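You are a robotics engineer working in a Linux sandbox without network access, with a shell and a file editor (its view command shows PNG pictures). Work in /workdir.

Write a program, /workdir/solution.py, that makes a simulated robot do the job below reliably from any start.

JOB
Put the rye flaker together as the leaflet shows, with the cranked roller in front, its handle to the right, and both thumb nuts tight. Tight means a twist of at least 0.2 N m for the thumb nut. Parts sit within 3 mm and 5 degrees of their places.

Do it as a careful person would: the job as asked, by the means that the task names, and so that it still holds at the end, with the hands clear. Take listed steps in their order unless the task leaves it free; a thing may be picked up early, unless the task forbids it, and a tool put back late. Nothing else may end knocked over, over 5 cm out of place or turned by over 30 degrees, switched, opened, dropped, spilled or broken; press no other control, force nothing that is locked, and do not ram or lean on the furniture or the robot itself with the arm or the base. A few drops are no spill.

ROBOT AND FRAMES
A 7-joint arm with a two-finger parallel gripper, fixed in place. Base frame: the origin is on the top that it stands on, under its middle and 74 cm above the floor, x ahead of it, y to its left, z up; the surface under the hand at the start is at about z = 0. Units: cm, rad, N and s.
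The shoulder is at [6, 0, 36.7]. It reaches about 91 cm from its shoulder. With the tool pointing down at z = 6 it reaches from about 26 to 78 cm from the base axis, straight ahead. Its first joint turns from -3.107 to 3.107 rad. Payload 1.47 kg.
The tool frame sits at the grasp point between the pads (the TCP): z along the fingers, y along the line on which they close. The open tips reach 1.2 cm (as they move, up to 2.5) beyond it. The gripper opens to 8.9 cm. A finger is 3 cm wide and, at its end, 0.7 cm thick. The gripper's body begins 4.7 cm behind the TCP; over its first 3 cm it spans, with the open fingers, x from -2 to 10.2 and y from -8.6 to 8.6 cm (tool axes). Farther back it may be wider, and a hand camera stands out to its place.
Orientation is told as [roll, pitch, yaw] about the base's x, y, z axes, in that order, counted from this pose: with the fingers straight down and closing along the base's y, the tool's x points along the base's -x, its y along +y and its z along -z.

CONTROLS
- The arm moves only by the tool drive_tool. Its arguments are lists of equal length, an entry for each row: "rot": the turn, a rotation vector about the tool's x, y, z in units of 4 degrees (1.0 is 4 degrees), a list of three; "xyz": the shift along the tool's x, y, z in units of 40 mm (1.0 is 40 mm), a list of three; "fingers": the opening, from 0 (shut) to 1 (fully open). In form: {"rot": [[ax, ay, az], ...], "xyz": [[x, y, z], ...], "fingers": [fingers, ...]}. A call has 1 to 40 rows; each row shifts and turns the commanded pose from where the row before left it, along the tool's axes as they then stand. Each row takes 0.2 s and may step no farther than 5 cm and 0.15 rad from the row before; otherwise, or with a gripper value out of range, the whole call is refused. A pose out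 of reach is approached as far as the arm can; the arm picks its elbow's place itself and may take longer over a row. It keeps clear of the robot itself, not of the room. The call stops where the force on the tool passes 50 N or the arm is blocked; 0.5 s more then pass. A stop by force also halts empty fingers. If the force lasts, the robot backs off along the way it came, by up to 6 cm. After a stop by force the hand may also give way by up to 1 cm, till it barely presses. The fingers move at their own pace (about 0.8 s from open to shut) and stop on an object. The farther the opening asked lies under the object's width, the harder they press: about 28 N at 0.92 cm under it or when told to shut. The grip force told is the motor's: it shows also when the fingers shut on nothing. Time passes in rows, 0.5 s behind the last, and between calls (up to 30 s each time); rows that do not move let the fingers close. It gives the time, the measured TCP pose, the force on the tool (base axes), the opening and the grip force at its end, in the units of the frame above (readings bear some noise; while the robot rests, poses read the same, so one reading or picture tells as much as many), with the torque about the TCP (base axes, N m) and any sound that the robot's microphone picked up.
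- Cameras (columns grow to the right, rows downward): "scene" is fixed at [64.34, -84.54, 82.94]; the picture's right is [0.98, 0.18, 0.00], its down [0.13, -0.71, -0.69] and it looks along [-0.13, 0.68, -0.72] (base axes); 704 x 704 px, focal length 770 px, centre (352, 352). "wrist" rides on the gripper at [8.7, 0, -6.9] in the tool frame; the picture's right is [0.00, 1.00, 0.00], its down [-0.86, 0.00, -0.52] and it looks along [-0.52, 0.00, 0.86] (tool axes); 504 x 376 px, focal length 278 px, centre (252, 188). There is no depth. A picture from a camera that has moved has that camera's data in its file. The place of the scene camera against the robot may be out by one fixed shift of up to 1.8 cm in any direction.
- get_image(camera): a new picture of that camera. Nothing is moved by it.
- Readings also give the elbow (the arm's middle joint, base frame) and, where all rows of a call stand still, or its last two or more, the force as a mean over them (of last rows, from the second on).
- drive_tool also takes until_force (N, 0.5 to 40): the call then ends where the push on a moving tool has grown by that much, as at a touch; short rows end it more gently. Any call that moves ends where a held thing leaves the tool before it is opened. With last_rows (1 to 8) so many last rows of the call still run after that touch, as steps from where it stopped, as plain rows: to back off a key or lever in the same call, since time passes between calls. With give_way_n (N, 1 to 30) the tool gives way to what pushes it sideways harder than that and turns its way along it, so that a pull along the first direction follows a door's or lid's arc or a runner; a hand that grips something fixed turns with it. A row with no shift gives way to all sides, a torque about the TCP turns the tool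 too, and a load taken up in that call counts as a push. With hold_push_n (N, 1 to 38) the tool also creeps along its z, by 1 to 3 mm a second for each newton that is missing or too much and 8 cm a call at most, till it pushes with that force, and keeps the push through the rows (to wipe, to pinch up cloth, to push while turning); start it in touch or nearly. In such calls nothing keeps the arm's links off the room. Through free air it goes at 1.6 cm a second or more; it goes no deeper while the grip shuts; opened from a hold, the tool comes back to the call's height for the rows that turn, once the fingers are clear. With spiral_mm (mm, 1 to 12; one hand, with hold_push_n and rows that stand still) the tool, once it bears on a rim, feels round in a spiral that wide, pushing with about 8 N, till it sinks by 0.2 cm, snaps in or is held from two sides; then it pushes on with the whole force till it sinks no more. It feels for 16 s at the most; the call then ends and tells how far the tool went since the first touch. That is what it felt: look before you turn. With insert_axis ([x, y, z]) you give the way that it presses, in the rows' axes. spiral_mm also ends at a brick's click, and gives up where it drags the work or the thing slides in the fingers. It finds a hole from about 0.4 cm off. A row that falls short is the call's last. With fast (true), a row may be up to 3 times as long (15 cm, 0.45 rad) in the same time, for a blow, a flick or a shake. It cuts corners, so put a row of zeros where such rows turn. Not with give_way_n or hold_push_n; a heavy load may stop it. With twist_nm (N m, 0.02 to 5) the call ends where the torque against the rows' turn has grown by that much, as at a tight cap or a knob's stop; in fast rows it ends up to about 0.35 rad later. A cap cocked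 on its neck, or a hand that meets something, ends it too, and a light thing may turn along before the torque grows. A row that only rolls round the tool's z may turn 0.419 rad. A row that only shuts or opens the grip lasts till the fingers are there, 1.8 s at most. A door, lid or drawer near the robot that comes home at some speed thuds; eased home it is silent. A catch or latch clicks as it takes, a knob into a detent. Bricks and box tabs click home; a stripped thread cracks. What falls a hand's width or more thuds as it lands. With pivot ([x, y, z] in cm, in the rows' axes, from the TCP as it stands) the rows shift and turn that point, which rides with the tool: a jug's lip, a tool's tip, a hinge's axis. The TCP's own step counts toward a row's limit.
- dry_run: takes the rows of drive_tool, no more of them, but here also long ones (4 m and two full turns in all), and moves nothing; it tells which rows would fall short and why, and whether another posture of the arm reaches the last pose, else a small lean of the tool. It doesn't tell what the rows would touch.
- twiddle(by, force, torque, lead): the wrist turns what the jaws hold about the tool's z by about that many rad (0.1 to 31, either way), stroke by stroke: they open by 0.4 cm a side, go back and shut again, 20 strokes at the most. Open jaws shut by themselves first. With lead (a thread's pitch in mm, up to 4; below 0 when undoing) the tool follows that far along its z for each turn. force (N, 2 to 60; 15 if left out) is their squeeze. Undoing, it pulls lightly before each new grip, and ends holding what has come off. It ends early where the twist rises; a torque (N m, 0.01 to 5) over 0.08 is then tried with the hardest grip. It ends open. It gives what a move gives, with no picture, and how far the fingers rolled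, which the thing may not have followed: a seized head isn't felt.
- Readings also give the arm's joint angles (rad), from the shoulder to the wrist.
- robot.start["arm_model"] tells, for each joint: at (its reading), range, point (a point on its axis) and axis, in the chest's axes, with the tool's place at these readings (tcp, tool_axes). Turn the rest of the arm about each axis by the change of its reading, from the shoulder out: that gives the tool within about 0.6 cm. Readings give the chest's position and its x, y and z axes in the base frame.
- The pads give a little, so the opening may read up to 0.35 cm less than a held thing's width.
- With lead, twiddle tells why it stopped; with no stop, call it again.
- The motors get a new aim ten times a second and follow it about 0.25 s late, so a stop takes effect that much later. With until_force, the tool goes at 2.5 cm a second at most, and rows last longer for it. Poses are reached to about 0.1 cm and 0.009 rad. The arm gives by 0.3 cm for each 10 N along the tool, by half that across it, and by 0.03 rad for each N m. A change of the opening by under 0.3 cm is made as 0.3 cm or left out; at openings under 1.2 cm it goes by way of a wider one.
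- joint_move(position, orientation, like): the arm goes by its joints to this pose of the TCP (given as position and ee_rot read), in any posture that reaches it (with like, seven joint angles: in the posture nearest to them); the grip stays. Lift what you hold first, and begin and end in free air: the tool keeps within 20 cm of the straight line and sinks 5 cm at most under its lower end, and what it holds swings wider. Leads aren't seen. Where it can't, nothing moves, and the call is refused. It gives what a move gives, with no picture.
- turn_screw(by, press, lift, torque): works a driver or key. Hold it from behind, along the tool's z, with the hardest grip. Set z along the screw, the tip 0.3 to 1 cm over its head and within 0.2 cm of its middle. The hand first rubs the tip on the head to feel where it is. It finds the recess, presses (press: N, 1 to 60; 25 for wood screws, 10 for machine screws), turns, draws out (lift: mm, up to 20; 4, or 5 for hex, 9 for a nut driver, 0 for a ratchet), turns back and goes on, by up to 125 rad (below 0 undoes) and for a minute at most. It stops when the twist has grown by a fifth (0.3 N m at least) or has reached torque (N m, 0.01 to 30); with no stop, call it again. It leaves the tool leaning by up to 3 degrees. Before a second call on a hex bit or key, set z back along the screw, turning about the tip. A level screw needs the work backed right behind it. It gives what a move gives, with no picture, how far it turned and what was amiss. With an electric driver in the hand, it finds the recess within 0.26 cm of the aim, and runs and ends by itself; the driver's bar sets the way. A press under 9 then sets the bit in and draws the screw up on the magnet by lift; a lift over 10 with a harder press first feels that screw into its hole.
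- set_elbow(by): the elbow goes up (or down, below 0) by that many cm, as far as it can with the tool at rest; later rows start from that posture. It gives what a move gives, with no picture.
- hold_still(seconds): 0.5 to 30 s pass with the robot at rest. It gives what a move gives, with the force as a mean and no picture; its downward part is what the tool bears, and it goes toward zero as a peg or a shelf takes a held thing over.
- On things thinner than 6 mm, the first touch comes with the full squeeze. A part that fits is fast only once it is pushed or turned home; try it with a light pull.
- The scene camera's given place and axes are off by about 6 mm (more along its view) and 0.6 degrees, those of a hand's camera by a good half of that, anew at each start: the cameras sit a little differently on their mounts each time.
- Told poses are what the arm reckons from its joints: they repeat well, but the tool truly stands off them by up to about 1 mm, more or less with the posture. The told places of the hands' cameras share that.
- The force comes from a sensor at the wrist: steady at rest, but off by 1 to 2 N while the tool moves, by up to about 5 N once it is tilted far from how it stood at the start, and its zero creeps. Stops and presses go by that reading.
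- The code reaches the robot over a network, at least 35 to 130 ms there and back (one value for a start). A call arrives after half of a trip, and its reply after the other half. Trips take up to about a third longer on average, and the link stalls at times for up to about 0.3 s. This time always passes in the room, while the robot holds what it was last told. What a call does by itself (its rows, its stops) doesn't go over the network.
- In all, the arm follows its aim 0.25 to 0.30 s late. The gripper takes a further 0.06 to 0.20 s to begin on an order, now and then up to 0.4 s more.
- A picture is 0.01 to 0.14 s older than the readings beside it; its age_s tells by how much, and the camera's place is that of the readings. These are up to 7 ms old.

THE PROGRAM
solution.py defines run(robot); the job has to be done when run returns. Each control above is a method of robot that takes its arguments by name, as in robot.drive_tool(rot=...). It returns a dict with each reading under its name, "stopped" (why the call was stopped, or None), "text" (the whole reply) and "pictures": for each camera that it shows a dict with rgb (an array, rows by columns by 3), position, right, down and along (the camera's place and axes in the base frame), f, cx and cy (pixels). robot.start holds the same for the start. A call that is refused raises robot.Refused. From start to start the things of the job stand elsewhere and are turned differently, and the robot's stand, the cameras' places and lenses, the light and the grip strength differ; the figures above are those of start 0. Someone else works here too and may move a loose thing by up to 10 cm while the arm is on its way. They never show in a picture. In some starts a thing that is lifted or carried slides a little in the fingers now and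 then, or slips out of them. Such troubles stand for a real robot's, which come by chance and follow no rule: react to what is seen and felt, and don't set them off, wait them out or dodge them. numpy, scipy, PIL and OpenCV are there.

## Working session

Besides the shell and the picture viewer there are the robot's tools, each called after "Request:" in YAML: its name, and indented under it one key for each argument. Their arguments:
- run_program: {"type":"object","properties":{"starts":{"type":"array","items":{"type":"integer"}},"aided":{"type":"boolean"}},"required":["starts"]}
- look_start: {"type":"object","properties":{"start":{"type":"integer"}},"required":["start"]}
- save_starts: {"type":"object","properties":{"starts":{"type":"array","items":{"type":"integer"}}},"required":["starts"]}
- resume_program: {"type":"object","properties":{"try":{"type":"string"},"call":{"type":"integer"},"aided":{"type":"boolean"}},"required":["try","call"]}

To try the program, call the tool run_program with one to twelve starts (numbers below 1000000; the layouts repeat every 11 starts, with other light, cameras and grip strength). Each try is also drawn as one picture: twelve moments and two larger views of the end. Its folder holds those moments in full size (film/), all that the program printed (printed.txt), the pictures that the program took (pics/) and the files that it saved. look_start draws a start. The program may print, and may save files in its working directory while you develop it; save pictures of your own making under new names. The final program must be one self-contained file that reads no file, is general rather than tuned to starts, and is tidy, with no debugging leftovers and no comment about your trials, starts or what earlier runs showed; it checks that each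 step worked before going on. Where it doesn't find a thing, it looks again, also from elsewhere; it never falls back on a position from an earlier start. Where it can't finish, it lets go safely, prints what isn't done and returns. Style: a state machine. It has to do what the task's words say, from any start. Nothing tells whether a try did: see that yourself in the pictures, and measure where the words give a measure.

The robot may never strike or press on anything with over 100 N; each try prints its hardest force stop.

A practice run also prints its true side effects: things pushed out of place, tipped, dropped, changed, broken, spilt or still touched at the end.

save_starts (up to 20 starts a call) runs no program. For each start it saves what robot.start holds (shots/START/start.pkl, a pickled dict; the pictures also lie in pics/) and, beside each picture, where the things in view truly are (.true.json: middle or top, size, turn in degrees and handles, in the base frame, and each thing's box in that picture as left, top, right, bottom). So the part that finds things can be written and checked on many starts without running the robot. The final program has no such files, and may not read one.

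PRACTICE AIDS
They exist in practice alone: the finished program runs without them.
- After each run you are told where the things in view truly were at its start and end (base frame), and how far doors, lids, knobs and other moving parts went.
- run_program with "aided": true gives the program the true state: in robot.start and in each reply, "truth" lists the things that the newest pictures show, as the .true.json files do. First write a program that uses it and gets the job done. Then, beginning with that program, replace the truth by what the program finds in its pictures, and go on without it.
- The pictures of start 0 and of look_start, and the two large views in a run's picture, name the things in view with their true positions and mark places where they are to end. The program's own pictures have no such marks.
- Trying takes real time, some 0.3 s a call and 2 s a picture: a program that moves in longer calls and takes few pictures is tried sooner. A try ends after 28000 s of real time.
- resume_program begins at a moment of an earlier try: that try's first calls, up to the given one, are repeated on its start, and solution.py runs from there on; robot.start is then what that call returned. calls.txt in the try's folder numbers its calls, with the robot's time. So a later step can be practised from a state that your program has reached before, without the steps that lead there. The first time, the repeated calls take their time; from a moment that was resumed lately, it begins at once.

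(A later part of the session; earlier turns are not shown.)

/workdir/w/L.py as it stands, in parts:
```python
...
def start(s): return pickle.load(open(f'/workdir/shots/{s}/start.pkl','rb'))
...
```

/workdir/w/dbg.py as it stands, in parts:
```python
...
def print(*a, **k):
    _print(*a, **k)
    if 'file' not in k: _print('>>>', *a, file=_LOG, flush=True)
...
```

View /workdir/w/a.png

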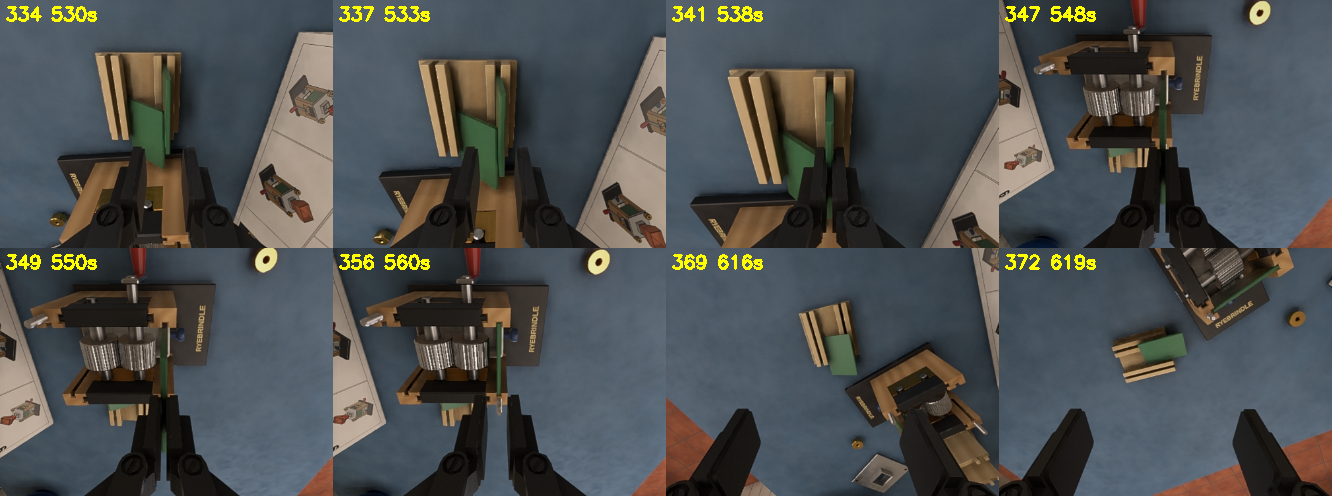

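```bash
cd /workdir && cat src/h_hand.py
```

```text
# ---------------------------------------------------------------- moving with and without a part

MOST_SLIDE = 3.0  # how far a part may slide down in the fingers and still hang in them


class Trouble(Exception):
    """A step has gone wrong."""


class Hand:
    """The arm's moves round the known things, and the part that it holds."""

    def __init__(self, robot):
        self.robot, self.arm = robot, Arm(robot)
        self.world = World(self.arm.joints)
        self.planner = Planner(self.world)
        self.mount = np.eye(4)  # how the camera sits, against how it is told to
        self.load = None  # the held thing and its grip
        self.looks = None  # its shape, with the edges that showed when it was gripped
        self.gripped = 0.0  # the opening at which the fingers stopped on it
        self.unloaded = np.zeros(3)  # the force that is read while it touches nothing
        self.lost = None  # where a thing went missing

    def lose(self, thing, where):
        self.world.forget(thing)
        self.lost = where * (1, 1, 0)

    def check_load(self):
        shut_on = self.gripped > 0.3 and self.arm.width < self.gripped - min(0.6, 0.6 * self.gripped)
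        if self.load and (self.arm.let_go or shut_on):
            thing, self.load = self.load[0], None
            self.lose(thing, self.arm.tool[:3, 3])
            raise Trouble(f"the {thing.kind} has left the fingers")

    def line(self, T, **options):
        there = max(gap(self.arm.aim, T)) < 1e-3 or self.arm.line(T, **options)
        self.check_load()
        if not there:
            raise Trouble("a straight move fell short")

    def feel(self, T, force, speed):
        touched = self.arm.feel(T, force, speed)
        self.check_load()
        return touched

    def climb(self):
        """Go high over the table, away from the walls and from the arm itself."""
        arm, world = self.arm, self.world
        cells = world.cells(radius=55.0)
        cramped = np.maximum(18 - world.inside_rim(cells), 0) + np.maximum(38 - arm.joints.radius(cells.T), 0)
        roomy = cells[np.argmin(np.linalg.norm(cells - arm.aim[:3, 3], axis=1) + 5 * cramped)]
        for x, y in (arm.aim[:2, 3], roomy[:2]):
            arm.line(pose((x, y, 36.0), arm.aim[:3, :3]))
        arm.unwind()

    def travel(self, goal, detour=True):
        """Go to a pose over all that stands between."""
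        arm, joints, planner = self.arm, self.arm.joints, self.planner
        for _ in range(6):
            route = planner.route(arm.aim, arm.q, goal, arm.width, self.load)
            if route is None:
                break
            up, down, q_end = route
            for T in up:
                self.line(T)
            if planner.sweep_is_clear(arm.q, q_end, arm.width, self.load, MODEL_ERROR):  # from the posture it took
                return self.swing_and_sink(down, q_end)
        if not detour:
            planner.barred.append(goal)
            raise Trouble("no free way")
        bearing = (joints.bearing(goal[:3, 3]) + joints.bearing(arm.aim[:3, 3])) / 2
        self.travel(tool_pose(joints.shoulder + placed(spin(2, bearing), (44, 0, 0)), bearing + PI), False)
        return self.travel(goal, False)

    def swing_and_sink(self, down, q_end):
        """Swing to the top of a way down, where the arm has this posture, and follow that way."""
        arm = self.arm
        pieces = int(np.abs((q_end - arm.q) * (1, 1, 1, 1, 0.7, 1, 0.2)).max() / 1.2) + 1
        for k, q in enumerate(np.linspace(arm.q, q_end, pieces + 1)[1:], 1):
            there = arm.swing(down[-1] if k == pieces else arm.joints.forward(q)[0], q)
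            self.check_load()
            if not there:
                self.planner.barred.append(down[0])
                raise Trouble("the arm would not swing there")
        for T in down[-2::-1]:
            self.line(T, settle=int(T is down[0]))

    def look(self):
        arm = self.arm
        view = View(self.robot.get_image(camera="wrist")["pictures"]["wrist"], self.mount)
        arm.aim = view.told @ inverse(HAND_CAMERA)
        view.blockers = [(finger_shape(arm.width), arm.aim), (STAND, np.eye(4))]
        if self.load:
            self.load[0].T = arm.aim @ self.load[1].hold
        return view

    def look_at(self, target, distance, **options):
        """A list with a picture of the target, or an empty one if the camera can't get there."""
        self.arm.grip(FULL_OPEN)
        for T in itertools.islice(self.planner.viewpoints(target, distance, **options), 3):
            try:
                self.travel(T, detour=False)
            except Trouble:
                continue
            return [self.look()]
        return []

    def close_on(self, thing, grip):
        """Shut the fingers on the thing between them."""
        arm, planned = self.arm, grip.tool(thing.T)
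        arm.grip(grip.width - 1.2)
        arm.rest(2)
        empty = arm.width < 0.1 and grip.width > 0.3
        if empty or not -0.5 < arm.width - grip.width < 0.3:
            raise Trouble(f"the fingers missed the {thing.kind}")
        view = self.look()
        off = inverse(planned) @ arm.aim
        grip.hold = pose(-off[:3, 3] * (1, 0, 1)) @ spin(1, -turn_vector(off[:3, :3])[1]) @ grip.hold
        T, others = arm.aim @ grip.hold, self.world.shapes([thing])
        shown, whole = (len(visible_edges(thing.shape, T, view, hiding)[0]) for hiding in (others, ()))
        self.looks = thing.shape
        if shown > 0.6 * whole:
            if fit(thing.shape, T, [view], others, 0.3, IN_HAND, arm.aim)[1] < 0.3:
                raise Trouble(f"the {thing.kind} is not in the fingers as it should be")
            self.looks = traced(thing.shape, T, view, others)
        self.load, self.gripped, thing.carrier = (thing, grip), arm.width, None

    def let_go(self, T, carrier):
        """Leave the held part at this pose and rise."""
        self.check_load()
        (thing, grip), self.load = self.load, None
        thing.T, thing.carrier, thing.propped = T, carrier, False
        self.arm.grip(grip.loose)
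        self.arm.rest(1)
        self.line(shifted(self.arm.aim, APPROACH * UP), speed=10.0, settle=1)

    def follow_slide(self, view):
        """Correct the grip if the part has slid between the fingers. True if it has."""
        (thing, grip), tool = self.load, self.arm.aim
        held = tool @ grip.hold
        sagged, sag = best_of(fit(self.looks, shifted(held, -far * UP), [view], (), 0.2, SAGGED)
                              for far in np.arange(0.1, MOST_SLIDE, 0.3))
        fits = [(held, agreement(self.looks, held, [view]) + 0.16), (sagged, sag + 0.08)]
        if self.looks is not thing.shape and len(self.looks.points) > 200:
            fits += [fit(self.looks, T, [view], (), far, SLIPPED, tool) for T in (held, sagged) for far in (0.3, 1.0)]
        thing.T, score = best_of(fits)
        if score < 0.4:
            raise Trouble(f"the {thing.kind} is not in the fingers as it should be")
        grip.hold = inverse(tool) @ thing.T
        return thing.T is not held

    def bring(self, T, **options):
        """Move the held part straight to a pose."""
        self.line(self.load[1].tool(T), **options)

    def left_to(self, T, way):
        """How far the held part still has to go along this way."""
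        return (self.load[1].tool(T)[:3, 3] - self.arm.tool[:3, 3]) @ way

    def lead(self, T, within, way=-UP, beyond=0.6):
        """Lead the held part along a way till it rests at T, or `within` that much of it.

        Where it catches, the hand gives way to the sideways push; where it meets a flat, it tries beside.
        """
        arm, first, before = self.arm, self.arm.aim[:3, 3], np.inf
        beside = (circle(np.zeros(3), way, radius, 6)[0][k] for radius in (0.2, 0.35, 0.5) for k in (0, 3, 1, 4, 2, 5))
        for _ in range(18):
            self.feel(shifted(arm.aim, (self.left_to(T, way) + beyond) * way), 4.0, 2.0)
            left, touch = self.left_to(T, way), arm.aim
            if left < 0.15 or before - 0.05 < left < within:
                return
            arm.drive([shifted(touch, 0.15 * way)] * 3)
            push, before = arm.force - self.unloaded, left
            against = -push @ way
            aside = push + against * way
            if np.linalg.norm(aside) > 0.5 + 0.1 * against:
                step = aside * min(0.03 + 0.04 / np.linalg.norm(aside), 0.14 / np.linalg.norm(aside))
                arm.drive([shifted(touch, step)])
            elif against > 2.5 and left > within:
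                step = first + next(beside) - touch[:3, 3]
                arm.drive([shifted(touch, -0.2 * way), shifted(touch, step - (step @ way + 0.2) * way)])
        raise Trouble(f"the {self.load[0].kind} stops {self.left_to(T, way):.1f} cm short of its place")
```

```bash
cd /workdir && cat src/g_plan.py
```

```text
# ---------------------------------------------------------------- planning grips and ways

APPROACH = 7.0  # the hand stops this far back from a grip to look
LIFT = 2.2  # a part is clear of its slot when lifted by this much
OVER_ALL = 31.0  # nothing on the table stands this high
OVERHANG = 7.0  # an unknown thing may reach this far past the patch of table that it hides
MODEL_ERROR = 0.6  # the arm's model may put the tool this far off its true place
SNUG = 0.12  # the least room that the fingers need
NARROW = 1.0  # in a tight spot they open by only this much more than a part's width
DEEP = 1.3  # and reach up to this far past the point that they pinch
STRADDLE = 2.8  # the opening that has the catcher's knob between the fingers
OVER_PUSH = 0.3  # the push on the catcher is aimed this far past its seat
TURNED_DROP = 0.6  # a part that was turned over may be let go this high over the table
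PITCHES = np.radians([0, 10, -10, 20, -20, 30, -30, 38, -38, 45, -45, 52, 60])
MOVES = [move for move in itertools.product((0, -1, 1), (0, -1, 1), (1, 0)) if any(move)]


class Grip:
    """A way to hold a thing: `hold` is the thing's pose in the tool's axes, `lie` how it is to be set down."""

    def __init__(self, hold, pinch, pitch, lie, turning):
        self.hold, self.width, self.lie = hold, pinch.width, lie
        self.drop = TURNED_DROP * turning
        self.cost = pinch.cost + 3.0 * abs(pitch)
        self.opening = min(self.width + 2.0, FULL_OPEN)
        self.loose = min(max(self.width + 0.9, 1.3), FULL_OPEN)
        self.place = None  # where it was planned to set the thing down
        self.topples = False  # the thing will not stay in that lie

    def tool(self, T):
        """The tool's pose when the thing has the pose T."""
        return T @ inverse(self.hold)


def grips(kind, T, lie, pitches=PITCHES, dearest=np.inf):
    """The ways to grip a thing at the pose T that is to be set down in this lie, the best liked first."""
    found, up = [], T[:3, :3] @ lie[2, :3]
    turning = up[2] < 0.85
    for pinch, side, pitch in itertools.product([p for p in PINCHES[kind] if p.cost < dearest], SIDES, pitches):
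        closing = side * T[:3, :3] @ roll_of(kind, T)[:3, :3].T @ pinch.closing
        if abs(closing[2]) > 0.5 or abs(closing @ up) > 0.05:
            continue
        tool = closing_along(closing, pitch)
        across, _, ahead = tool[:3, :3].T
        tip = placed(T, pinch.point) + pinch.past * ahead
        floor = (pinch.low + lie[2, 3] if lie[2, 2] > 0.9 else 0.15) - TURNED_DROP * turning
        tip += up * max(0, floor + 1.55 * abs(across @ up) - placed(lie @ inverse(T), tip)[2])
        tip[2] = max(tip[2], 0.15 + 1.55 * abs(across[2]) + (pinch.width / 2 + 1.8) * abs(closing[2]))
        if ahead @ up < -0.45:
            tool = shifted(tool, tip - tip_reach(pinch.width) * ahead)
            found.append(Grip(inverse(tool) @ T, pinch, np.arccos(min(-ahead[2], -ahead @ up, 1)), lie, turning))
    return sorted(found, key=lambda grip: grip.cost)


def closing_along(closing, pitch, at=(0, 0, 0)):
    """A tool pose with the fingers closing along this line."""
    return tool_pose(at, np.arctan2(-closing[0], closing[1]), pitch, np.arcsin(closing[2]))


def backed(T, by):
    """The tool drawn back along its fingers."""
    return T @ pose((0, 0, -by))


def dense(poses, step=1.5):
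    """The poses and others between them."""
    found = [poses[0]]
    for A, B in zip(poses, poses[1:]):
        count = int(np.ceil(max(gap(A, B)[0] / step, 1e-3)))
        found += [between(A, B, (k + 1) / count) for k in range(count)]
    return found


class Planner:
    def __init__(self, world):
        self.world, self.joints = world, world.joints
        self.barred = []  # tool poses that the robot would not go to
        self.snags = []  # tool poses at which something went wrong

    def posture(self, T, but=(), near=None):
        """Joint angles for a tool pose with the arm clear, or None."""
        if any(far < 2.0 and angle < 0.1 for far, angle in (gap(T, U) for U in self.barred)):
            return None
        q = self.joints.solve(T, near)
        return q if q is not None and self.world.arm_room(q, but) > 0.5 else None

    def followed(self, tools, but=()):
        """The arm's posture at the first of these tool poses, if it can go on through the rest."""
        first = q = self.posture(tools[0], but)
        for T in tools[1:]:
            q = None if q is None else self.posture(T, but, q)
        return None if q is None else first

    # ------------------------------------------------------------ taking and putting

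    def pick_cost(self, thing, T, grip, but=()):
        """What it costs to take a thing from the pose T with this grip; inf if it can't be done."""
        tool, skip = grip.tool(T), (thing, *but)
        tools = [backed(tool, APPROACH), tool, shifted(tool, LIFT * UP)]
        q = self.followed(tools, skip)
        if q is None or apart(finger_shape(grip.width + 0.6), tool, thing.shape, T, 1.0) < SNUG:
            return np.inf
        least = min(self.world.hand_room(U, grip.width, skip, 0.6) for U in tools[1:])
        for U in dense(tools[:2], 2.5):
            least = min(least, self.world.hand_room(U, grip.opening, skip, 0.6))
            if min(least, *(apart(s, U, thing.shape, T, 1.0) for s in (finger_shape(grip.opening), BODY))) < SNUG:
                return np.inf
        cramped = 1.5 * (0.6 - least) + 0.2 * (2.5 - self.world.room(BODY, tool, skip, 2.5))
        hidden = sum(self.world.hides(placed(U, HAND_CAMERA[:3, 3]), placed(T, thing.shape.middle), skip)
                     for U in tools[:2])
        failed = sum(far < APPROACH + 1 and angle < 0.25 for far, angle in (gap(tool, U) for U in self.snags))
        return cramped + 0.7 * hidden + failed + self.joints.strain(q)

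    def put_cost(self, thing, path, grip, carrier=None, but=()):
        """What it costs to lead a held thing along the path and let it go; inf if it can't be done."""
        world, skip, end = self.world, (thing, *but), grip.tool(path[-1])
        inside = (*skip, carrier, *world.riders(carrier)) if carrier else skip
        least = world.hand_room(end, grip.loose, skip, 0.5)
        for T in path[:0:-1] + dense(path, 2.5):
            least = min(least, world.hand_room(grip.tool(T), grip.width, skip, 0.5))
            if least < SNUG or world.room(thing.shape, T, inside, 0.5) < 0.4:
                return np.inf
        away = [end, shifted(end, APPROACH * UP)]
        q = self.followed([grip.tool(T) for T in path] + away[1:], skip)
        if q is None or min(world.hand_room(U, grip.loose, skip, 0.5) for U in dense(away, 2.5)) < SNUG:
            return np.inf
        return max(0.0, 0.5 - least) + max(0.0, abs(q[6]) - 2.5)

    def ways_in(self, thing, step, but=()):
        """The ways by which a part may go to its seat: a cost, and poses in the frame's axes."""
        seat, ways = pose(step.seat), []
        if step.kind == "catcher":
            stops = [stop for stop in (-5.0, -6.0, -7.7) if self.shove(stop, (thing, *but), 0.45)]
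            for start, stop in itertools.product((-11.9, -9.5, -7.7, -6.0, -5.0), stops):
                moves = ((0, start, 13.5), (0, start, 0.1), (0, stop, 0.1))
                if start <= stop:
                    ways.append((0.4 * (start + 11.9) - 0.3 * (stop + 5.0), [shifted(seat, by) for by in moves]))
        else:
            lift = STUD_TOP + 1.5 - step.seat[2] + (2.0 if "roller" in step.kind else 0.0)
            for k in range(TURNS[step.kind]):
                end = seat @ spin(2, 2 * PI * k / TURNS[step.kind]) @ roll_of(thing.kind, thing.T)
                ways.append((0.0, [shifted(end, lift * UP), end]))
        return sorted(ways, key=lambda way: way[0])

    def way_in(self, thing, ways, grip, but=()):
        """The cheapest of these ways with this grip: its cost and its poses."""
        frame, best = self.world.one("frame"), (np.inf, None)
        for extra, path in ways:
            if extra + 0.4 < best[0]:
                cost = extra + self.put_cost(thing, [frame.T @ T for T in path], grip, frame, but)
                best = min(best, (cost, path), key=lambda way: way[0])
        return best

    def seating(self, thing, step, but=()):
        """The best few grips with which the part can go into its seat, with their costs."""
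        pitches = PITCHES[np.abs(PITCHES) < {"nut": 0.01, "catcher": 0.6}.get(step.kind, 0.4)]
        lie = resting(thing.kind, roll_of(thing.kind, thing.T))
        ways, found = self.ways_in(thing, step, but), []
        for grip in grips(thing.kind, shifted(lie, 10 * UP), lie, pitches, dearest=1):
            if len(found) < 16:
                cost = grip.cost + self.way_in(thing, ways, grip, but)[0]
                found += [(cost, grip)] if np.isfinite(cost) else []
        return sorted(found, key=lambda choice: choice[0])

    def direct(self, thing, T, seating):
        """The best of the seating grips with which a thing can be taken from the pose T, or None."""
        best = (np.inf, None)
        for cost, grip in seating:
            if cost < best[0] and T[2, :3] @ grip.lie[2, :3] > 0.85:
                best = min(best, (cost + self.pick_cost(thing, T, grip), grip), key=lambda choice: choice[0])
        return best[1]

    def free_spots(self, thing):
        """Places in easy reach with room all round, the roomiest first."""
        world = self.world
        cells = world.cells(radius=60.0)[::7]
        cells = cells[np.linalg.norm(cells[:, :2] - self.joints.shoulder[:2], axis=1) > 34]
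        ring = circle(np.zeros(3), UP, thing.shape.radius + 2, 12)[0]
        bare = (world.covered(cells[:, None] + ring).max(1) < 3) & (world.covered(cells) < 2)
        room = np.minimum((world.inside_rim(cells) - 5) * bare, world.clearance(cells, [thing]))
        for at, radius in [(T[:3, 3], 0.0) for T in self.snags] + [(at, OVERHANG) for at in world.strange_places()]:
            room = np.minimum(room, np.linalg.norm((at - cells)[:, :2], axis=1) - radius)
        merit = np.minimum(room, thing.shape.radius + 7) - 0.03 * np.linalg.norm(cells - thing.at, axis=1)
        for _ in range(4):
            best = merit.argmax()
            yield cells[best]
            merit[np.linalg.norm(cells - cells[best], axis=1) < 8] = -np.inf

    def places(self, thing, T, grip):
        """Poses in which a thing taken from T might be set down, each with the rest or holder that would take it."""
        slotted = grip.lie[:3, :3] if CARRIER.get(thing.kind) == "rest" else np.eye(3)
        if thing.kind in CARRIER and slotted[2] @ grip.lie[2, :3] > 0.9 and not grip.topples:
            for carrier in self.world.all(CARRIER[thing.kind]):
                yield from ((slot @ pose(turn=slotted), carrier) for slot in self.world.free_slots(carrier))
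            if all(lie[2, :3] @ grip.lie[2, :3] < 0.95 for lie in lies(thing.kind)):
                return
        heading = yaw_of(grip.tool(T)) - self.joints.bearing(T[:3, 3]) - yaw_of(grip.tool(grip.lie))
        poses = [upright(spot[0], spot[1], self.joints.bearing(spot) + heading + turn) @ grip.lie
                 for spot in self.free_spots(thing) for turn in (0, 0.8, -0.8, 1.6, -1.6, 2.4, -2.4, PI)]
        poses.sort(key=lambda U: max(self.joints.strain(self.joints.solve(backed(grip.tool(U), APPROACH))), 0.2))
        yield from ((U, None) for U in poses)

    def parking(self, thing, T, grip, seating):
        """A place to which this grip can bring a thing from T, and from which it can go on to its seat; or None."""
        for place, carrier in self.places(thing, T, grip):
            path = [shifted(place, 5 * UP), shifted(place, grip.drop * UP * (carrier is None))]
            if np.isfinite(self.put_cost(thing, path, grip, carrier)):
                if not seating or grip.topples or self.direct(thing, place, seating[:6]):
                    return place, carrier
                if self.fetch(thing, place, seating, as_it_lies=False):
                    return place, carrier
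        return None

    def fetch(self, thing, T, seating=(), as_it_lies=True):
        """The best grip that takes a thing from T to a better place, or turns it more upright; or None."""
        ways = better_lies(thing.kind, T)
        for lie in ways if as_it_lies else ways[:-1]:
            choices = [(grip.cost + self.pick_cost(thing, T, grip), grip) for grip in grips(thing.kind, T, lie)]
            for cost, grip in sorted(choices, key=lambda choice: choice[0])[:8]:
                grip.place = np.isfinite(cost) and self.parking(thing, T, grip, seating)
                if grip.place:
                    return grip
        return None

    def deepest(self, thing, tool, width):
        """How far the tool must be drawn back till the fingers have room round a thing; inf if that is too far."""
        back = 0.0
        for _ in range(4):
            T = backed(tool, back)
            room = apart(finger_shape(width + 0.6), T, thing.shape, thing.T, 0.2)
            for opening in (width + NARROW, width):
                room = min(room, self.world.hand_room(T, opening, [thing], 0.2)) if room > back - DEEP else room
            if room >= SNUG:
                return back
            back += SNUG + 0.03 - room
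            if back > DEEP:
                break
        return np.inf

    def odd_tools(self, thing):
        """Tool poses round a thing in random order, each with its pinch and how far it stands aside of that."""
        pinches = [pinch for pinch in odd_pinches(thing.kind) if abs(thing.T[2, :3] @ pinch.closing) < 0.88]
        ways = list(itertools.product(pinches, SIDES, PITCHES, (-1.0, -0.5, 0.0, 0.0, 0.5, 1.0)))
        for k in np.random.default_rng(len(self.snags)).permutation(len(ways)):
            pinch, side, pitch, aside = ways[k]
            tool = closing_along(side * thing.T[:3, :3] @ pinch.closing, pitch, placed(thing.T, pinch.point))
            tool = tool @ pose((aside, 0, DEEP - tip_reach(pinch.width)))
            if tool[2, 2] < -0.45 and self.joints.may_reach(backed(tool, DEEP)):
                yield tool, pinch, abs(aside)

    def odd_grips(self, thing):
        """Tool poses and pinches of any sort that are in reach and have room round a thing; the best first."""
        found = []
        for tool, pinch, aside in itertools.islice(self.odd_tools(thing), 2500):
            back = self.deepest(thing, tool, pinch.width) if len(found) < 150 else np.inf
            if back < DEEP and self.posture(backed(tool, back), [thing]) is not None:
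                lever = np.linalg.norm(pinch.point - thing.shape.filling.mean(0))
                cost = lever + 1.5 * back + aside + 3 * np.arccos(min(-tool[2, 2], 1))
                found.append((backed(tool, back), pinch._replace(cost=cost)))
        return sorted(found, key=lambda way: way[1].cost)

    def salvage(self, thing):
        """A grip that gets a thing out of a tight spot, if only to let it topple on a free place; or None."""
        hanging = resting(thing.kind, pose(turn=thing.T[:3, :3]))
        for tool, pinch in self.odd_grips(thing):
            for lie in better_lies(thing.kind, thing.T) + [hanging]:
                grip = Grip(inverse(tool) @ thing.T, pinch, 0.0, lie, True)
                grip.opening, grip.topples = min(grip.width + NARROW, FULL_OPEN), lie is hanging
                if not np.isfinite(self.pick_cost(thing, thing.T, grip)):
                    break
                grip.place = grip.tool(lie)[2, 2] < -0.45 and self.parking(thing, thing.T, grip, ())
                if grip.place:
                    return grip
        return None

    def outlets(self, thing):
        """Straight shifts along the table that bring a thing nearer or more into the open, the best first."""
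        def merit(by):
            T = shifted(thing.T, by)
            room = self.world.room(thing.shape, T, [thing], 6.0)
            return room, room - 0.5 * max(abs(self.joints.radius(T[:3, 3]) - 48) - 18, 0) - 0.05 * np.linalg.norm(by)

        (first_room, first), found = merit(np.zeros(3)), []
        for way in circle(np.zeros(3), UP, 1.0, 60)[0]:
            for far in range(1, 13):
                room, gain = merit(far * way)
                if room < min(first_room, 0.0) - 0.4 or self.world.inside_rim(thing.middle + far * way) < 8:
                    break
                found += [(gain, far * way)] if far % 3 == 0 and gain > first + 0.3 else []
        return [by for _, by in sorted(found, key=lambda outlet: -outlet[0])]

    def dragging(self, thing):
        """A tool pose with the shut fingers on a thing, and a shift that draws it to a better place; or None."""
        def fits(tools):
            clear = all(self.world.hand_room(T, 0.0, [thing], 0.3) > SNUG for T in dense(tools))
            return clear and self.followed(tools, [thing]) is not None

        shape, starts = thing.shape, []
        sky = placed(inverse(thing.T), 1000 * UP)
        tops = placed(thing.T, sky + shape.crossing(sky, shape.filling)[:, None] * (shape.filling - sky))
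        tops = sorted(tops, key=lambda top: np.linalg.norm((top - thing.middle)[:2]))[:45:8]
        for top, pitch, yaw in itertools.product(tops, PITCHES, np.arange(0, 2 * PI, PI / 12)):
            tool = tool_pose((0, 0, 0), yaw, pitch)
            tool = shifted(tool, top - placed(tool, (-1.55 * np.sign(tool[2, 0].round(2)), 0, tip_reach(0.0))))
            if len(starts) < 30 and fits([tool]) and fits([tool, backed(tool, APPROACH)]):
                starts.append(tool)
        for by, tool in itertools.product(self.outlets(thing)[:20], starts):
            end = shifted(tool, by)
            if fits([end, tool]) and fits([end, backed(end, APPROACH)]):
                return tool, by
        return None

    def moves(self, step):
        """What might be taken next, the best first: a thing, a grip or None, and whether it is only set down."""
        frame = self.world.one("frame")
        yield from ((thing, self.fetch(thing, thing.T), True) for thing in self.shut_in_by(step))
        parts = sorted(self.world.loose(step.kind), key=lambda thing: (
            thing.carrier is not frame, not thing.fallen, abs(self.joints.radius(thing.at) - 45)))
        first = parts[:1] if parts[0].fallen else parts
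        seating = self.seating(parts[0], step, parts[1:] if parts[0].carrier is frame else ())
        if seating:
            yield from ((thing, self.direct(thing, thing.T, seating), False) for thing in first)
            yield from ((thing, self.fetch(thing, thing.T, seating), True) for thing in first)
            others = self.in_the_way(parts[0].at, lambda away: self.can_take(parts[0], away))
        else:
            others = self.in_the_way(placed(frame.T, (0, -6, 0)), lambda away: self.seating(parts[0], step, away))
        yield from ((other, self.fetch(other, other.T), True) for other in others)
        yield from ((thing, self.salvage(thing), True) for thing in (first if seating else others))
        yield from ((thing, self.direct(thing, thing.T, seating), False) for thing in parts[len(first):])

    def move_for(self, step):
        return next((move for move in self.moves(step) if move[1]), None)

    def can_take(self, thing, but=()):
        return any(np.isfinite(self.pick_cost(thing, thing.T, grip, but))
                   for lie in better_lies(thing.kind, thing.T) for grip in grips(thing.kind, thing.T, lie))

    def in_the_way(self, at, works):
        """The fewest loose parts round a place without which something works."""
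        loose = [thing for thing in self.world.things if thing.kind in PINCHES and not thing.carrier]
        away = sorted(loose, key=lambda thing: np.linalg.norm(thing.middle - at))[:6]
        if not works(away):
            return []
        for thing in away[::-1]:
            fewer = [other for other in away if other is not thing]
            away = fewer if works(fewer) else away
        return away

    def shut_in_by(self, step):
        """The parts that could no longer be taken once this step is done."""
        world, frame = self.world, self.world.one("frame")
        near = [thing for thing in world.things if thing.kind in PINCHES and not thing.carrier
                and thing.kind != step.kind and np.linalg.norm(thing.at - frame.at) < 20]
        world.things.append(Thing(step.kind, frame.T @ pose(step.seat), frame))
        shut_in = [thing for thing in near if not self.can_take(thing)]
        world.things.pop()
        return shut_in

    def shove(self, out, but, margin):
        """An opening and tool poses that push the catcher home from this far out; or None.

        A finger is on each side of its knob, or else the back of the shut fingers is on the knob's end.
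        """
        frame = self.world.one("frame")

        def astride(y, side, lean):
            tool = tool_pose((0, 0, 0), side * PI / 2, -side * lean)
            corner = placed(tool, (-side * 1.55, 0, tip_reach(STRADDLE)))
            return frame.T @ shifted(tool, (0, y - 5.5, 2.6 + 3.1 * np.sin(lean)) - corner)

        def end_on(y, yaw):
            return frame.T @ tool_pose((0, y - 8.2, 2.9 + tip_reach(0.0)), yaw)

        ways = [(STRADDLE, astride(out - run_up, side, first), astride(OVER_PUSH, side, last))
                for last, first in itertools.product((0.33, 0.45, 0.55), (0.33, 0.15, 0.0))
                for side, run_up in itertools.product(SIDES, (1.6, 0.6))]
        ways += [(0.0, end_on(out - 1.0, yaw), end_on(OVER_PUSH, yaw)) for yaw in (0, PI)]
        for opening, start, end in ways:
            tools = [shifted(start, 6 * UP), start, end, backed(end, APPROACH + 2)]
            if self.followed(tools, but) is not None and self.world.hand_room(start, opening, but) > margin:
                if all(self.world.hand_room(T, opening, but, 0.5) > 0.2 for T in dense(tools)):
                    return opening, tools
        return None

    # ------------------------------------------------------------ ways through the air

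    def room_at(self, T, q, width, load):
        """The least room round the arm, the hand and its load (a thing and its grip, or None)."""
        but = load[:1] if load else ()
        least = min(self.world.hand_room(T, width, but), self.world.arm_room(q, but))
        if load:
            least = min(least, self.world.room(load[0].shape, T @ load[1].hold, but), self.lowest(T, width, load))
        return least

    @staticmethod
    def lowest(T, width, load):
        shapes = [(finger_shape(width), T), (BODY, T)] + ([(load[0].shape, T @ load[1].hold)] if load else [])
        return min(placed(U, shape.corners)[:, 2].min() for shape, U in shapes)

    def is_free(self, T, q, width, load, slack=0.0):
        high = self.lowest(T, width, load) + slack > self.world.unknown
        return high and self.room_at(T, q, width, load) + slack > 2.0

    def viewpoints(self, target, distance, turns=(0, 0.8, -0.8, 1.6, -1.6, 2.4, -2.4),
                   pitches=(0.45, 0.25, 0.65, 0.05, 0.85, 1.0)):
        """Free tool poses from which the camera has the target before it."""
        for turn, pitch in itertools.product(turns, pitches):
            T = tool_pose((0, 0, 0), self.joints.bearing(target) + PI + turn, pitch)
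            T = shifted(T, target - placed(T @ HAND_CAMERA, (0, -0.1 * distance, distance)))
            q = self.posture(T)
            if q is not None and self.is_free(T, q, FULL_OPEN, None):
                yield T

    def lifts(self, T, q, width, load):
        """Ways up from this pose into free air, searched in small steps: cost, corners and last posture."""
        here, top = min(self.room_at(T, q, width, load), 1.5), OVER_ALL - self.lowest(T, width, load)
        moves = MOVES[:1] + [tuple(np.round(-T[:3, 2], 2))] + MOVES[1:]
        queue, tried, found = [(0.0, 0.0, [(0, 0, 0)], (0, 0, 0), q)], set(), {}
        while queue and len(tried) < 400:
            _, cost, corners, last, near = heapq.heappop(queue)
            cell = tuple(round(2 * x) for x in corners[-1])
            if cell in tried:
                continue
            tried.add(cell)
            U, height = shifted(T, corners[-1]), corners[-1][2]
            near = self.joints.solve(U, near) if any(cell) else q
            room = -np.inf if near is None else self.room_at(U, near, width, load)
            if room < min(here, 0.6) - 0.15:
                continue
            cost += 3 * max(0.0, here - room)
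            if room > 2.0 and self.lowest(U, width, load) > self.world.unknown:
                found.setdefault(round(height), (cost, [shifted(T, corner) for corner in corners], near))
                if height >= top:
                    break
            stride = 2 if room > 1.5 else 1
            for move in moves if room > 0.6 else moves[:2]:
                total = cost + stride * np.linalg.norm(move) + (move != last) * (0.5 if move == MOVES[0] else 1.5)
                to = tuple(a + stride * b for a, b in zip(corners[-1], move))
                way = (corners[:-1] if move == last else corners) + [to]
                heapq.heappush(queue, (total - 1.8 * min(to[2], top) - 3 * min(room, 2.0), total, way, move, near))
        ways = list(found.values())
        return ways + [way for way in (self.levelled(*way, width, load) for way in ways[::2]) if way]

    def levelled(self, cost, corners, q, width, load):
        """A way up that goes on to turn a slanted tool straight down; None if it is not slanted or has no room."""
        T = corners[-1]
        if T[2, 2] < -0.95:
            return None
        axis = np.cross(UP, T[:3, 2])
        level = pose(T[:3, 3], turned(axis / np.linalg.norm(axis) * np.arccos(-T[2, 2])) @ T[:3, :3])
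        for share in (0.25, 0.5, 0.75, 1.0):
            q = self.joints.solve(between(T, level, share), q if share < 1 else None)
            if q is None or not self.is_free(between(T, level, share), q, width, load):
                return None
        return cost + 8.0, corners + [level], q

    def sweep_is_clear(self, start, end, width, load, slack=0.0):
        count = int(np.abs((end - start) * (2.5, 2, 1, 1.5, 1, 1, 0.5)).max() / 0.1) + 2
        postures = np.linspace(start, end, count)
        return all(self.is_free(self.joints.forward(q)[0], q, width, load, slack)
                   for q in postures[np.argsort(np.abs(np.arange(count) - count / 2))])

    def route(self, T, q, goal, width, load):
        """A way from the pose T to the goal: the corners of a way up from each, and the posture over the goal."""
        q_goal = self.joints.solve(goal)
        if q_goal is None:
            return None
        pairs = itertools.product(self.lifts(T, q, width, load), self.lifts(goal, q_goal, width, load))
        pairs = sorted(pairs, key=lambda pair: sum(cost + 5 * self.joints.strain(q) for cost, _, q in pair))
        for (_, up, q_start), (_, down, q_end) in pairs:
            if self.sweep_is_clear(q_start, q_end, width, load):
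                return up, down, q_end
        return None
```

```bash
cd /workdir && cat src/f_world.py; cat w/pics.py; cut -c1-200 w/mkresume.py
```

```text
# ---------------------------------------------------------------- what stands where

MAP = 160  # how far the map of the table reaches from the base


class Thing:
    def __init__(self, kind, T, carrier=None):
        self.kind, self.shape, self.T = kind, SHAPES[kind], T
        self.carrier = carrier  # the rest, holder or frame that it sits in
        self.fallen = False  # it may lie in any way
        self.propped = False  # it lies on or against something

    @property
    def at(self):
        return self.T[:3, 3]

    @property
    def middle(self):
        return placed(self.T, self.shape.middle)


class World:
    """The things, the table and the walls, as far as they are known."""

    def __init__(self, joints):
        self.joints = joints
        self.things = []
        self.seated = {}  # the part in each finished step's seat
        self.unknown = 28.0  # things that have not been recognised may stand this high
        self.table = np.zeros((0, 2))
        self.table_gaps = None
        self.rim = self.walls = np.zeros((0, 3))

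    def all(self, kind):
        return [thing for thing in self.things if thing.kind == kind]

    def one(self, kind):
        return next(iter(self.all(kind)), None)

    def loose(self, kind):
        return [thing for thing in self.all(kind) if thing not in self.seated.values()]

    def missing(self):
        wanted = collections.Counter(step.kind for step in STEPS)
        return list((wanted - collections.Counter(thing.kind for thing in self.things)).elements())

    def forget(self, thing):
        self.things = [other for other in self.things if thing not in (other, other.carrier)]

    def riders(self, carrier):
        return [thing for thing in self.things if thing.carrier is carrier]

    def free_slots(self, carrier):
        """The poses in which the rest or the holder could take a part."""
        slots = [carrier.T @ pose(slot) for slot in CARRIED[carrier.kind][1]]
        slots = [T for T in slots if all(gap(T, rider.T)[0] > 2 for rider in self.riders(carrier))]
        return [T @ spin(2, angle) for T in slots for angle in (0, PI)]

    def shapes(self, but=()):
        return [(thing.shape, thing.T) for thing in self.things if thing not in but]

    def move(self, thing, T):
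        for rider in self.riders(thing):
            rider.T = T @ inverse(thing.T) @ rider.T
        thing.T = T

    def add_table(self, view):
        """Widen the known table. Till the leaflet tells where its front is, all its edges count as walls."""
        self.table = np.unique(np.round(np.vstack([self.table, view.table_points()]) * 2) / 2, axis=0)
        self.rim = self.walls = ConvexHull(self.table).equations
        unseen = np.ones((2 * MAP + 1, 2 * MAP + 1), np.uint8)
        x, y = np.clip(np.round(self.table).astype(int) + MAP, 0, 2 * MAP).T
        unseen[y, x] = 0
        self.table_gaps = cv2.distanceTransform(unseen, cv2.DIST_L2, 3)
        if self.one("leaflet"):
            self.square_walls()

    def square_walls(self):
        along, back = self.one("leaflet").T[:2, :2].T
        self.walls = np.array([(*n, -np.max(self.table @ n)) for n in (along, -along, back)])

    def inside_rim(self, points):
        return -np.max(np.asarray(points)[..., :2] @ self.rim[:, :2].T + self.rim[:, 2], axis=-1)

    def cells(self, centre=None, radius=95.0):
        """Places on the table, a centimetre apart."""
        centre = self.joints.shoulder if centre is None else centre
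        steps = np.arange(-radius, radius + 1)
        cells = np.array(np.meshgrid(steps, steps, [0.0])).reshape(3, -1).T
        cells = cells[np.linalg.norm(cells, axis=1) <= radius] + (centre[0], centre[1], 0)
        return cells[self.inside_rim(cells) > 0]

    def covered(self, points):
        """How far each point is from the nearest place where the table's top was seen."""
        return pick(self.table_gaps, points[..., :2] + MAP)

    def clearance(self, cells, but=()):
        """How far each of these places on the table is from the nearest known thing."""
        nearest = [placed(T, np.clip(placed(inverse(T), cells), box.low, box.high)) for box, T in self.shapes(but)]
        return np.linalg.norm((np.array(nearest) - cells)[..., :2], axis=2).min(0)

    def strange_places(self):
        """Places where something that was not recognised hides the table."""
        cells = self.cells(radius=75.0)
        cells = cells[(self.covered(cells) > 2.5) & (np.linalg.norm(cells, axis=1) > 30)]
        return cells[self.clearance(cells) > 3]

    def hides(self, eye, point, but):
        return any(shape.crossing(placed(inverse(T), eye), placed(inverse(T), [point]), 0.3)[0] < 1
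                   for shape, T in self.shapes(but) + [(STAND, np.eye(4))])

    def room(self, shape, T, but=(), most=3.0):
        """The least room round a placed shape, the table left aside."""
        corners = placed(T, shape.corners)
        least = min(most, -np.max(corners[:, :2] @ self.walls[:, :2].T + self.walls[:, 2]) - 1.5)
        for other, U in self.shapes(but) + [(STAND, np.eye(4))]:
            least = apart(shape, T, other, U, least) if least > -1 else least
        return least

    def hand_room(self, T, width, but=(), most=3.0):
        """The least room round the hand; its body is counted with a margin."""
        fingers = finger_shape(width)
        return min(self.room(fingers, T, but, most), placed(T, fingers.corners)[:, 2].min(),
                   self.room(BODY, T, but, most + 0.5) - 0.5, placed(T, BODY.corners)[:, 2].min() - 0.5)

    def arm_room(self, q, but=()):
        balls = self.joints.balls(q)
        least = min(balls[:, 2].min(), -np.max(balls[:4, :2] @ self.walls[:, :2].T + self.walls[:, 2]) - 1.5)
        for other, U in self.shapes(but):
            least = other.nearest(placed(inverse(U), balls), least)
        return least - 6.0
from PIL import Image
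def pics(run):
    out=[]
    for f in sorted(glob.glob('/workdir/runs/%s/pics/*_wrist.json'%run),key=lambda f:int(os.path.basename(f).split('_')[0]))[1:]:
        p=json.load(open(f)); p['rgb']=np.array(Image.open(f[:-4]+'png').convert('RGB')); p['width']=8.88; p['mount']=np.eye(4); p['tag']=os.path.basename(f)[:3]; out.append(p)
    return out
exec(open('/workdir/w/L.py').read())
import base64,zlib
run,i=sys.argv[1],int(sys.argv[2]); lost=[float(x) for x in sys.argv[3].split(',')]; fallen=sys.argv[4:]
sh,J,W,P=rebuild(run,i); st=pickle.load(open('/workdir/runs/%s/start.pkl'%run,'rb'))
D=dict(table=W.table.tolist(),things=[(t.kind,t.T.tolist(),W.things.index(t.carrier) if t.carrier else None) for t in W.things],
       seated=[(STEPS.index(s),W.things.index(t)) for s,t in W.seated.items()],mount=sh[i]['mount'].tolist(),
       model={k:np.array(v).tolist() for k,v in st['arm_model'].items() if not isinstance(v,str)},chest=list(map(float,st['chest position'])),lost=lost,fallen=fallen)
blob=base64.b64encode(zlib.compress(json.dumps(D).encode())).decode()
open('/workdir/w/resume.py','w').write('''
import base64,zlib,json
_D=json.loads(zlib.decompress(base64.b64decode(%r)))
def _rise(self):
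    W=self.world; D=_D
    class V:
        def table_points(s): return np.array(D['table'])
    W.things=[Thing(k,np.array(T)) for k,T,_ in D['things']]
    for t,(_,_,c) in zip(W.things,D['things']): t.carrier=None if c is None else W.things[c]
    W.seated={STEPS[s]:W.things[t] for s,t in D['seated']}; W.add_table(V()); self.hand.mount[:]=D['mount']
    self.hand.lost=np.array(D['lost']+[0.]); self.fallen=set(D['fallen']); _H0.append(len(W.seated))
    self.step=next(s for s in STEPS if s not in W.seated); self.thing=W.things[0]; self.grip=grips('nut',np.eye(4),np.eye(4))[0]
    return self.find
Job.rise=_rise; _H0=[]
_ch=Job.choose
def _choose(self): return None if len(self.world.seated)>_H0[0] else _ch(self)
Job.choose=_choose
_run=run
def run(robot):
    s=dict(robot.start); s['arm_model']=_D['model']; s['chest position']=_D['chest']
    class R:
        start=s; Refused=robot.Refused
        def __getattr__(_,n): return getattr(robot,n)
    _run(R())
'''%blob)
print('call',sh[i]['n'])
```

```bash
cd /workdir && cat > solution.py <<'EOF'
def run(robot):
    print(robot.start["position"], robot.start["ft_force"], robot.start["width"])
    robot.get_image(camera="scene")
EOF
```

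```text
(no output)
```

Request:
resume_program:
  try: "056_start138"
  call: 324

```text
start 138: the program ran to its end; ended at 605 s after 1 calls; force stops 0; side effects: gk flaker panel0 is still touched; picture: runs/057_start138/film.png
truly, at the start (base frame, cm): flaker frame middle [38.0, -32.8, 6.9], turned -175.0 degrees; enamel catcher middle [70.1, -37.6, 1.7], turned 58.0 degrees; bronze bearing middle [33.1, -16.2, 1.5], turned -1.0 degrees; black keeper middle [32.0, -7.0, 1.3], turned 139.0 degrees; green panel middle [52.5, -32.6, 3.3], turned 180.0 degrees; bronze bearing middle [72.4, -25.7, 1.5], turned -123.0 degrees; black keeper middle [33.2, -47.5, 1.3], turned 114.0 degrees; green panel middle [52.5, -38.1, 3.3], turned 180.0 degrees; cranked roller middle [10.2, -35.6, 5.4], turned -170.0 degrees; plain roller middle [14.5, -42.7, 7.8], turned -170.0 degrees; top plate middle [14.1, -19.4, 1.1], turned 33.0 degrees; copper hopper middle [-3.8, -35.6, 3.6], turned -178.0 degrees; thumb nut middle [28.1, -19.0, 0.8], turned 79.0 degrees; thumb nut middle [24.8, -31.6, 0.8], turned -77.0 degrees; roller rest middle [13.8, -38.9, 4.0], turned -170.0 degrees; panel holder middle [52.5, -35.3, 1.1], turned 180.0 degrees
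truly, at the end (base frame, cm): flaker frame middle [38.0, -32.8, 6.9], turned -175.0 degrees; enamel catcher middle [38.0, -34.0, 3.1], turned -175.0 degrees; bronze bearing middle [42.6, -34.7, 7.5], turned -175.0 degrees; black keeper middle [33.8, -35.5, 10.3], turned -175.0 degrees; green panel middle [48.6, -36.5, 1.9], turned -179.0 degrees; bronze bearing middle [33.8, -35.5, 7.5], turned 5.0 degrees; black keeper middle [42.6, -34.7, 10.3], turned -174.0 degrees; green panel middle [37.7, -30.1, 8.8], turned 5.0 degrees; cranked roller middle [35.0, -33.4, 6.1], turned -175.0 degrees; plain roller middle [38.4, -37.1, 8.5], turned 5.0 degrees; top plate middle [14.1, -19.4, 1.1], turned 33.0 degrees; copper hopper middle [-3.8, -35.6, 3.6], turned -178.0 degrees; thumb nut middle [28.1, -19.0, 0.8], turned 79.0 degrees; thumb nut middle [24.8, -31.6, 0.8], turned -77.0 degrees; panel holder middle [52.5, -35.5, 1.1], turned -179.0 degrees; leaflet middle [38.7, -61.1, 13.3], turned -180.0 degrees
[48.2, -36.04, 4.6] [-1.3, 0.8, 3.3] 0.0
```

Request:
resume_program:
  try: "056_start138"
  call: 326

```text
start 138: the program ran to its end; ended at 612 s after 1 calls; force stops 0; side effects: none; picture: runs/058_start138/film.png
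truly, at the start (base frame, cm): flaker frame middle [38.0, -32.8, 6.9], turned -175.0 degrees; enamel catcher middle [70.1, -37.6, 1.7], turned 58.0 degrees; bronze bearing middle [33.1, -16.2, 1.5], turned -1.0 degrees; black keeper middle [32.0, -7.0, 1.3], turned 139.0 degrees; green panel middle [52.5, -32.6, 3.3], turned 180.0 degrees; bronze bearing middle [72.4, -25.7, 1.5], turned -123.0 degrees; black keeper middle [33.2, -47.5, 1.3], turned 114.0 degrees; green panel middle [52.5, -38.1, 3.3], turned 180.0 degrees; cranked roller middle [10.2, -35.6, 5.4], turned -170.0 degrees; plain roller middle [14.5, -42.7, 7.8], turned -170.0 degrees; top plate middle [14.1, -19.4, 1.1], turned 33.0 degrees; copper hopper middle [-3.8, -35.6, 3.6], turned -178.0 degrees; thumb nut middle [28.1, -19.0, 0.8], turned 79.0 degrees; thumb nut middle [24.8, -31.6, 0.8], turned -77.0 degrees; roller rest middle [13.8, -38.9, 4.0], turned -170.0 degrees; panel holder middle [52.5, -35.3, 1.1], turned 180.0 degrees
truly, at the end (base frame, cm): flaker frame middle [38.0, -32.8, 6.9], turned -175.0 degrees; enamel catcher middle [38.0, -34.0, 3.1], turned -175.0 degrees; bronze bearing middle [42.6, -34.7, 7.5], turned -175.0 degrees; black keeper middle [33.8, -35.5, 10.3], turned -175.0 degrees; green panel middle [50.6, -25.9, 1.9], turned 165.0 degrees; black keeper middle [42.6, -34.7, 10.3], turned -174.0 degrees; cranked roller middle [35.0, -33.4, 6.1], turned -175.0 degrees; plain roller middle [38.4, -37.1, 8.5], turned 5.0 degrees; top plate middle [14.1, -19.4, 1.1], turned 33.0 degrees; thumb nut middle [28.1, -19.0, 0.8], turned 79.0 degrees; panel holder middle [54.6, -26.1, 1.1], turned 165.0 degrees; leaflet middle [38.7, -61.1, 13.3], turned -180.0 degrees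; roller rest middle [13.8, -38.8, 4.0], turned -170.0 degrees
[51.21, -24.45, 11.38] [-0.4, 0.0, -0.5] 0.0
```

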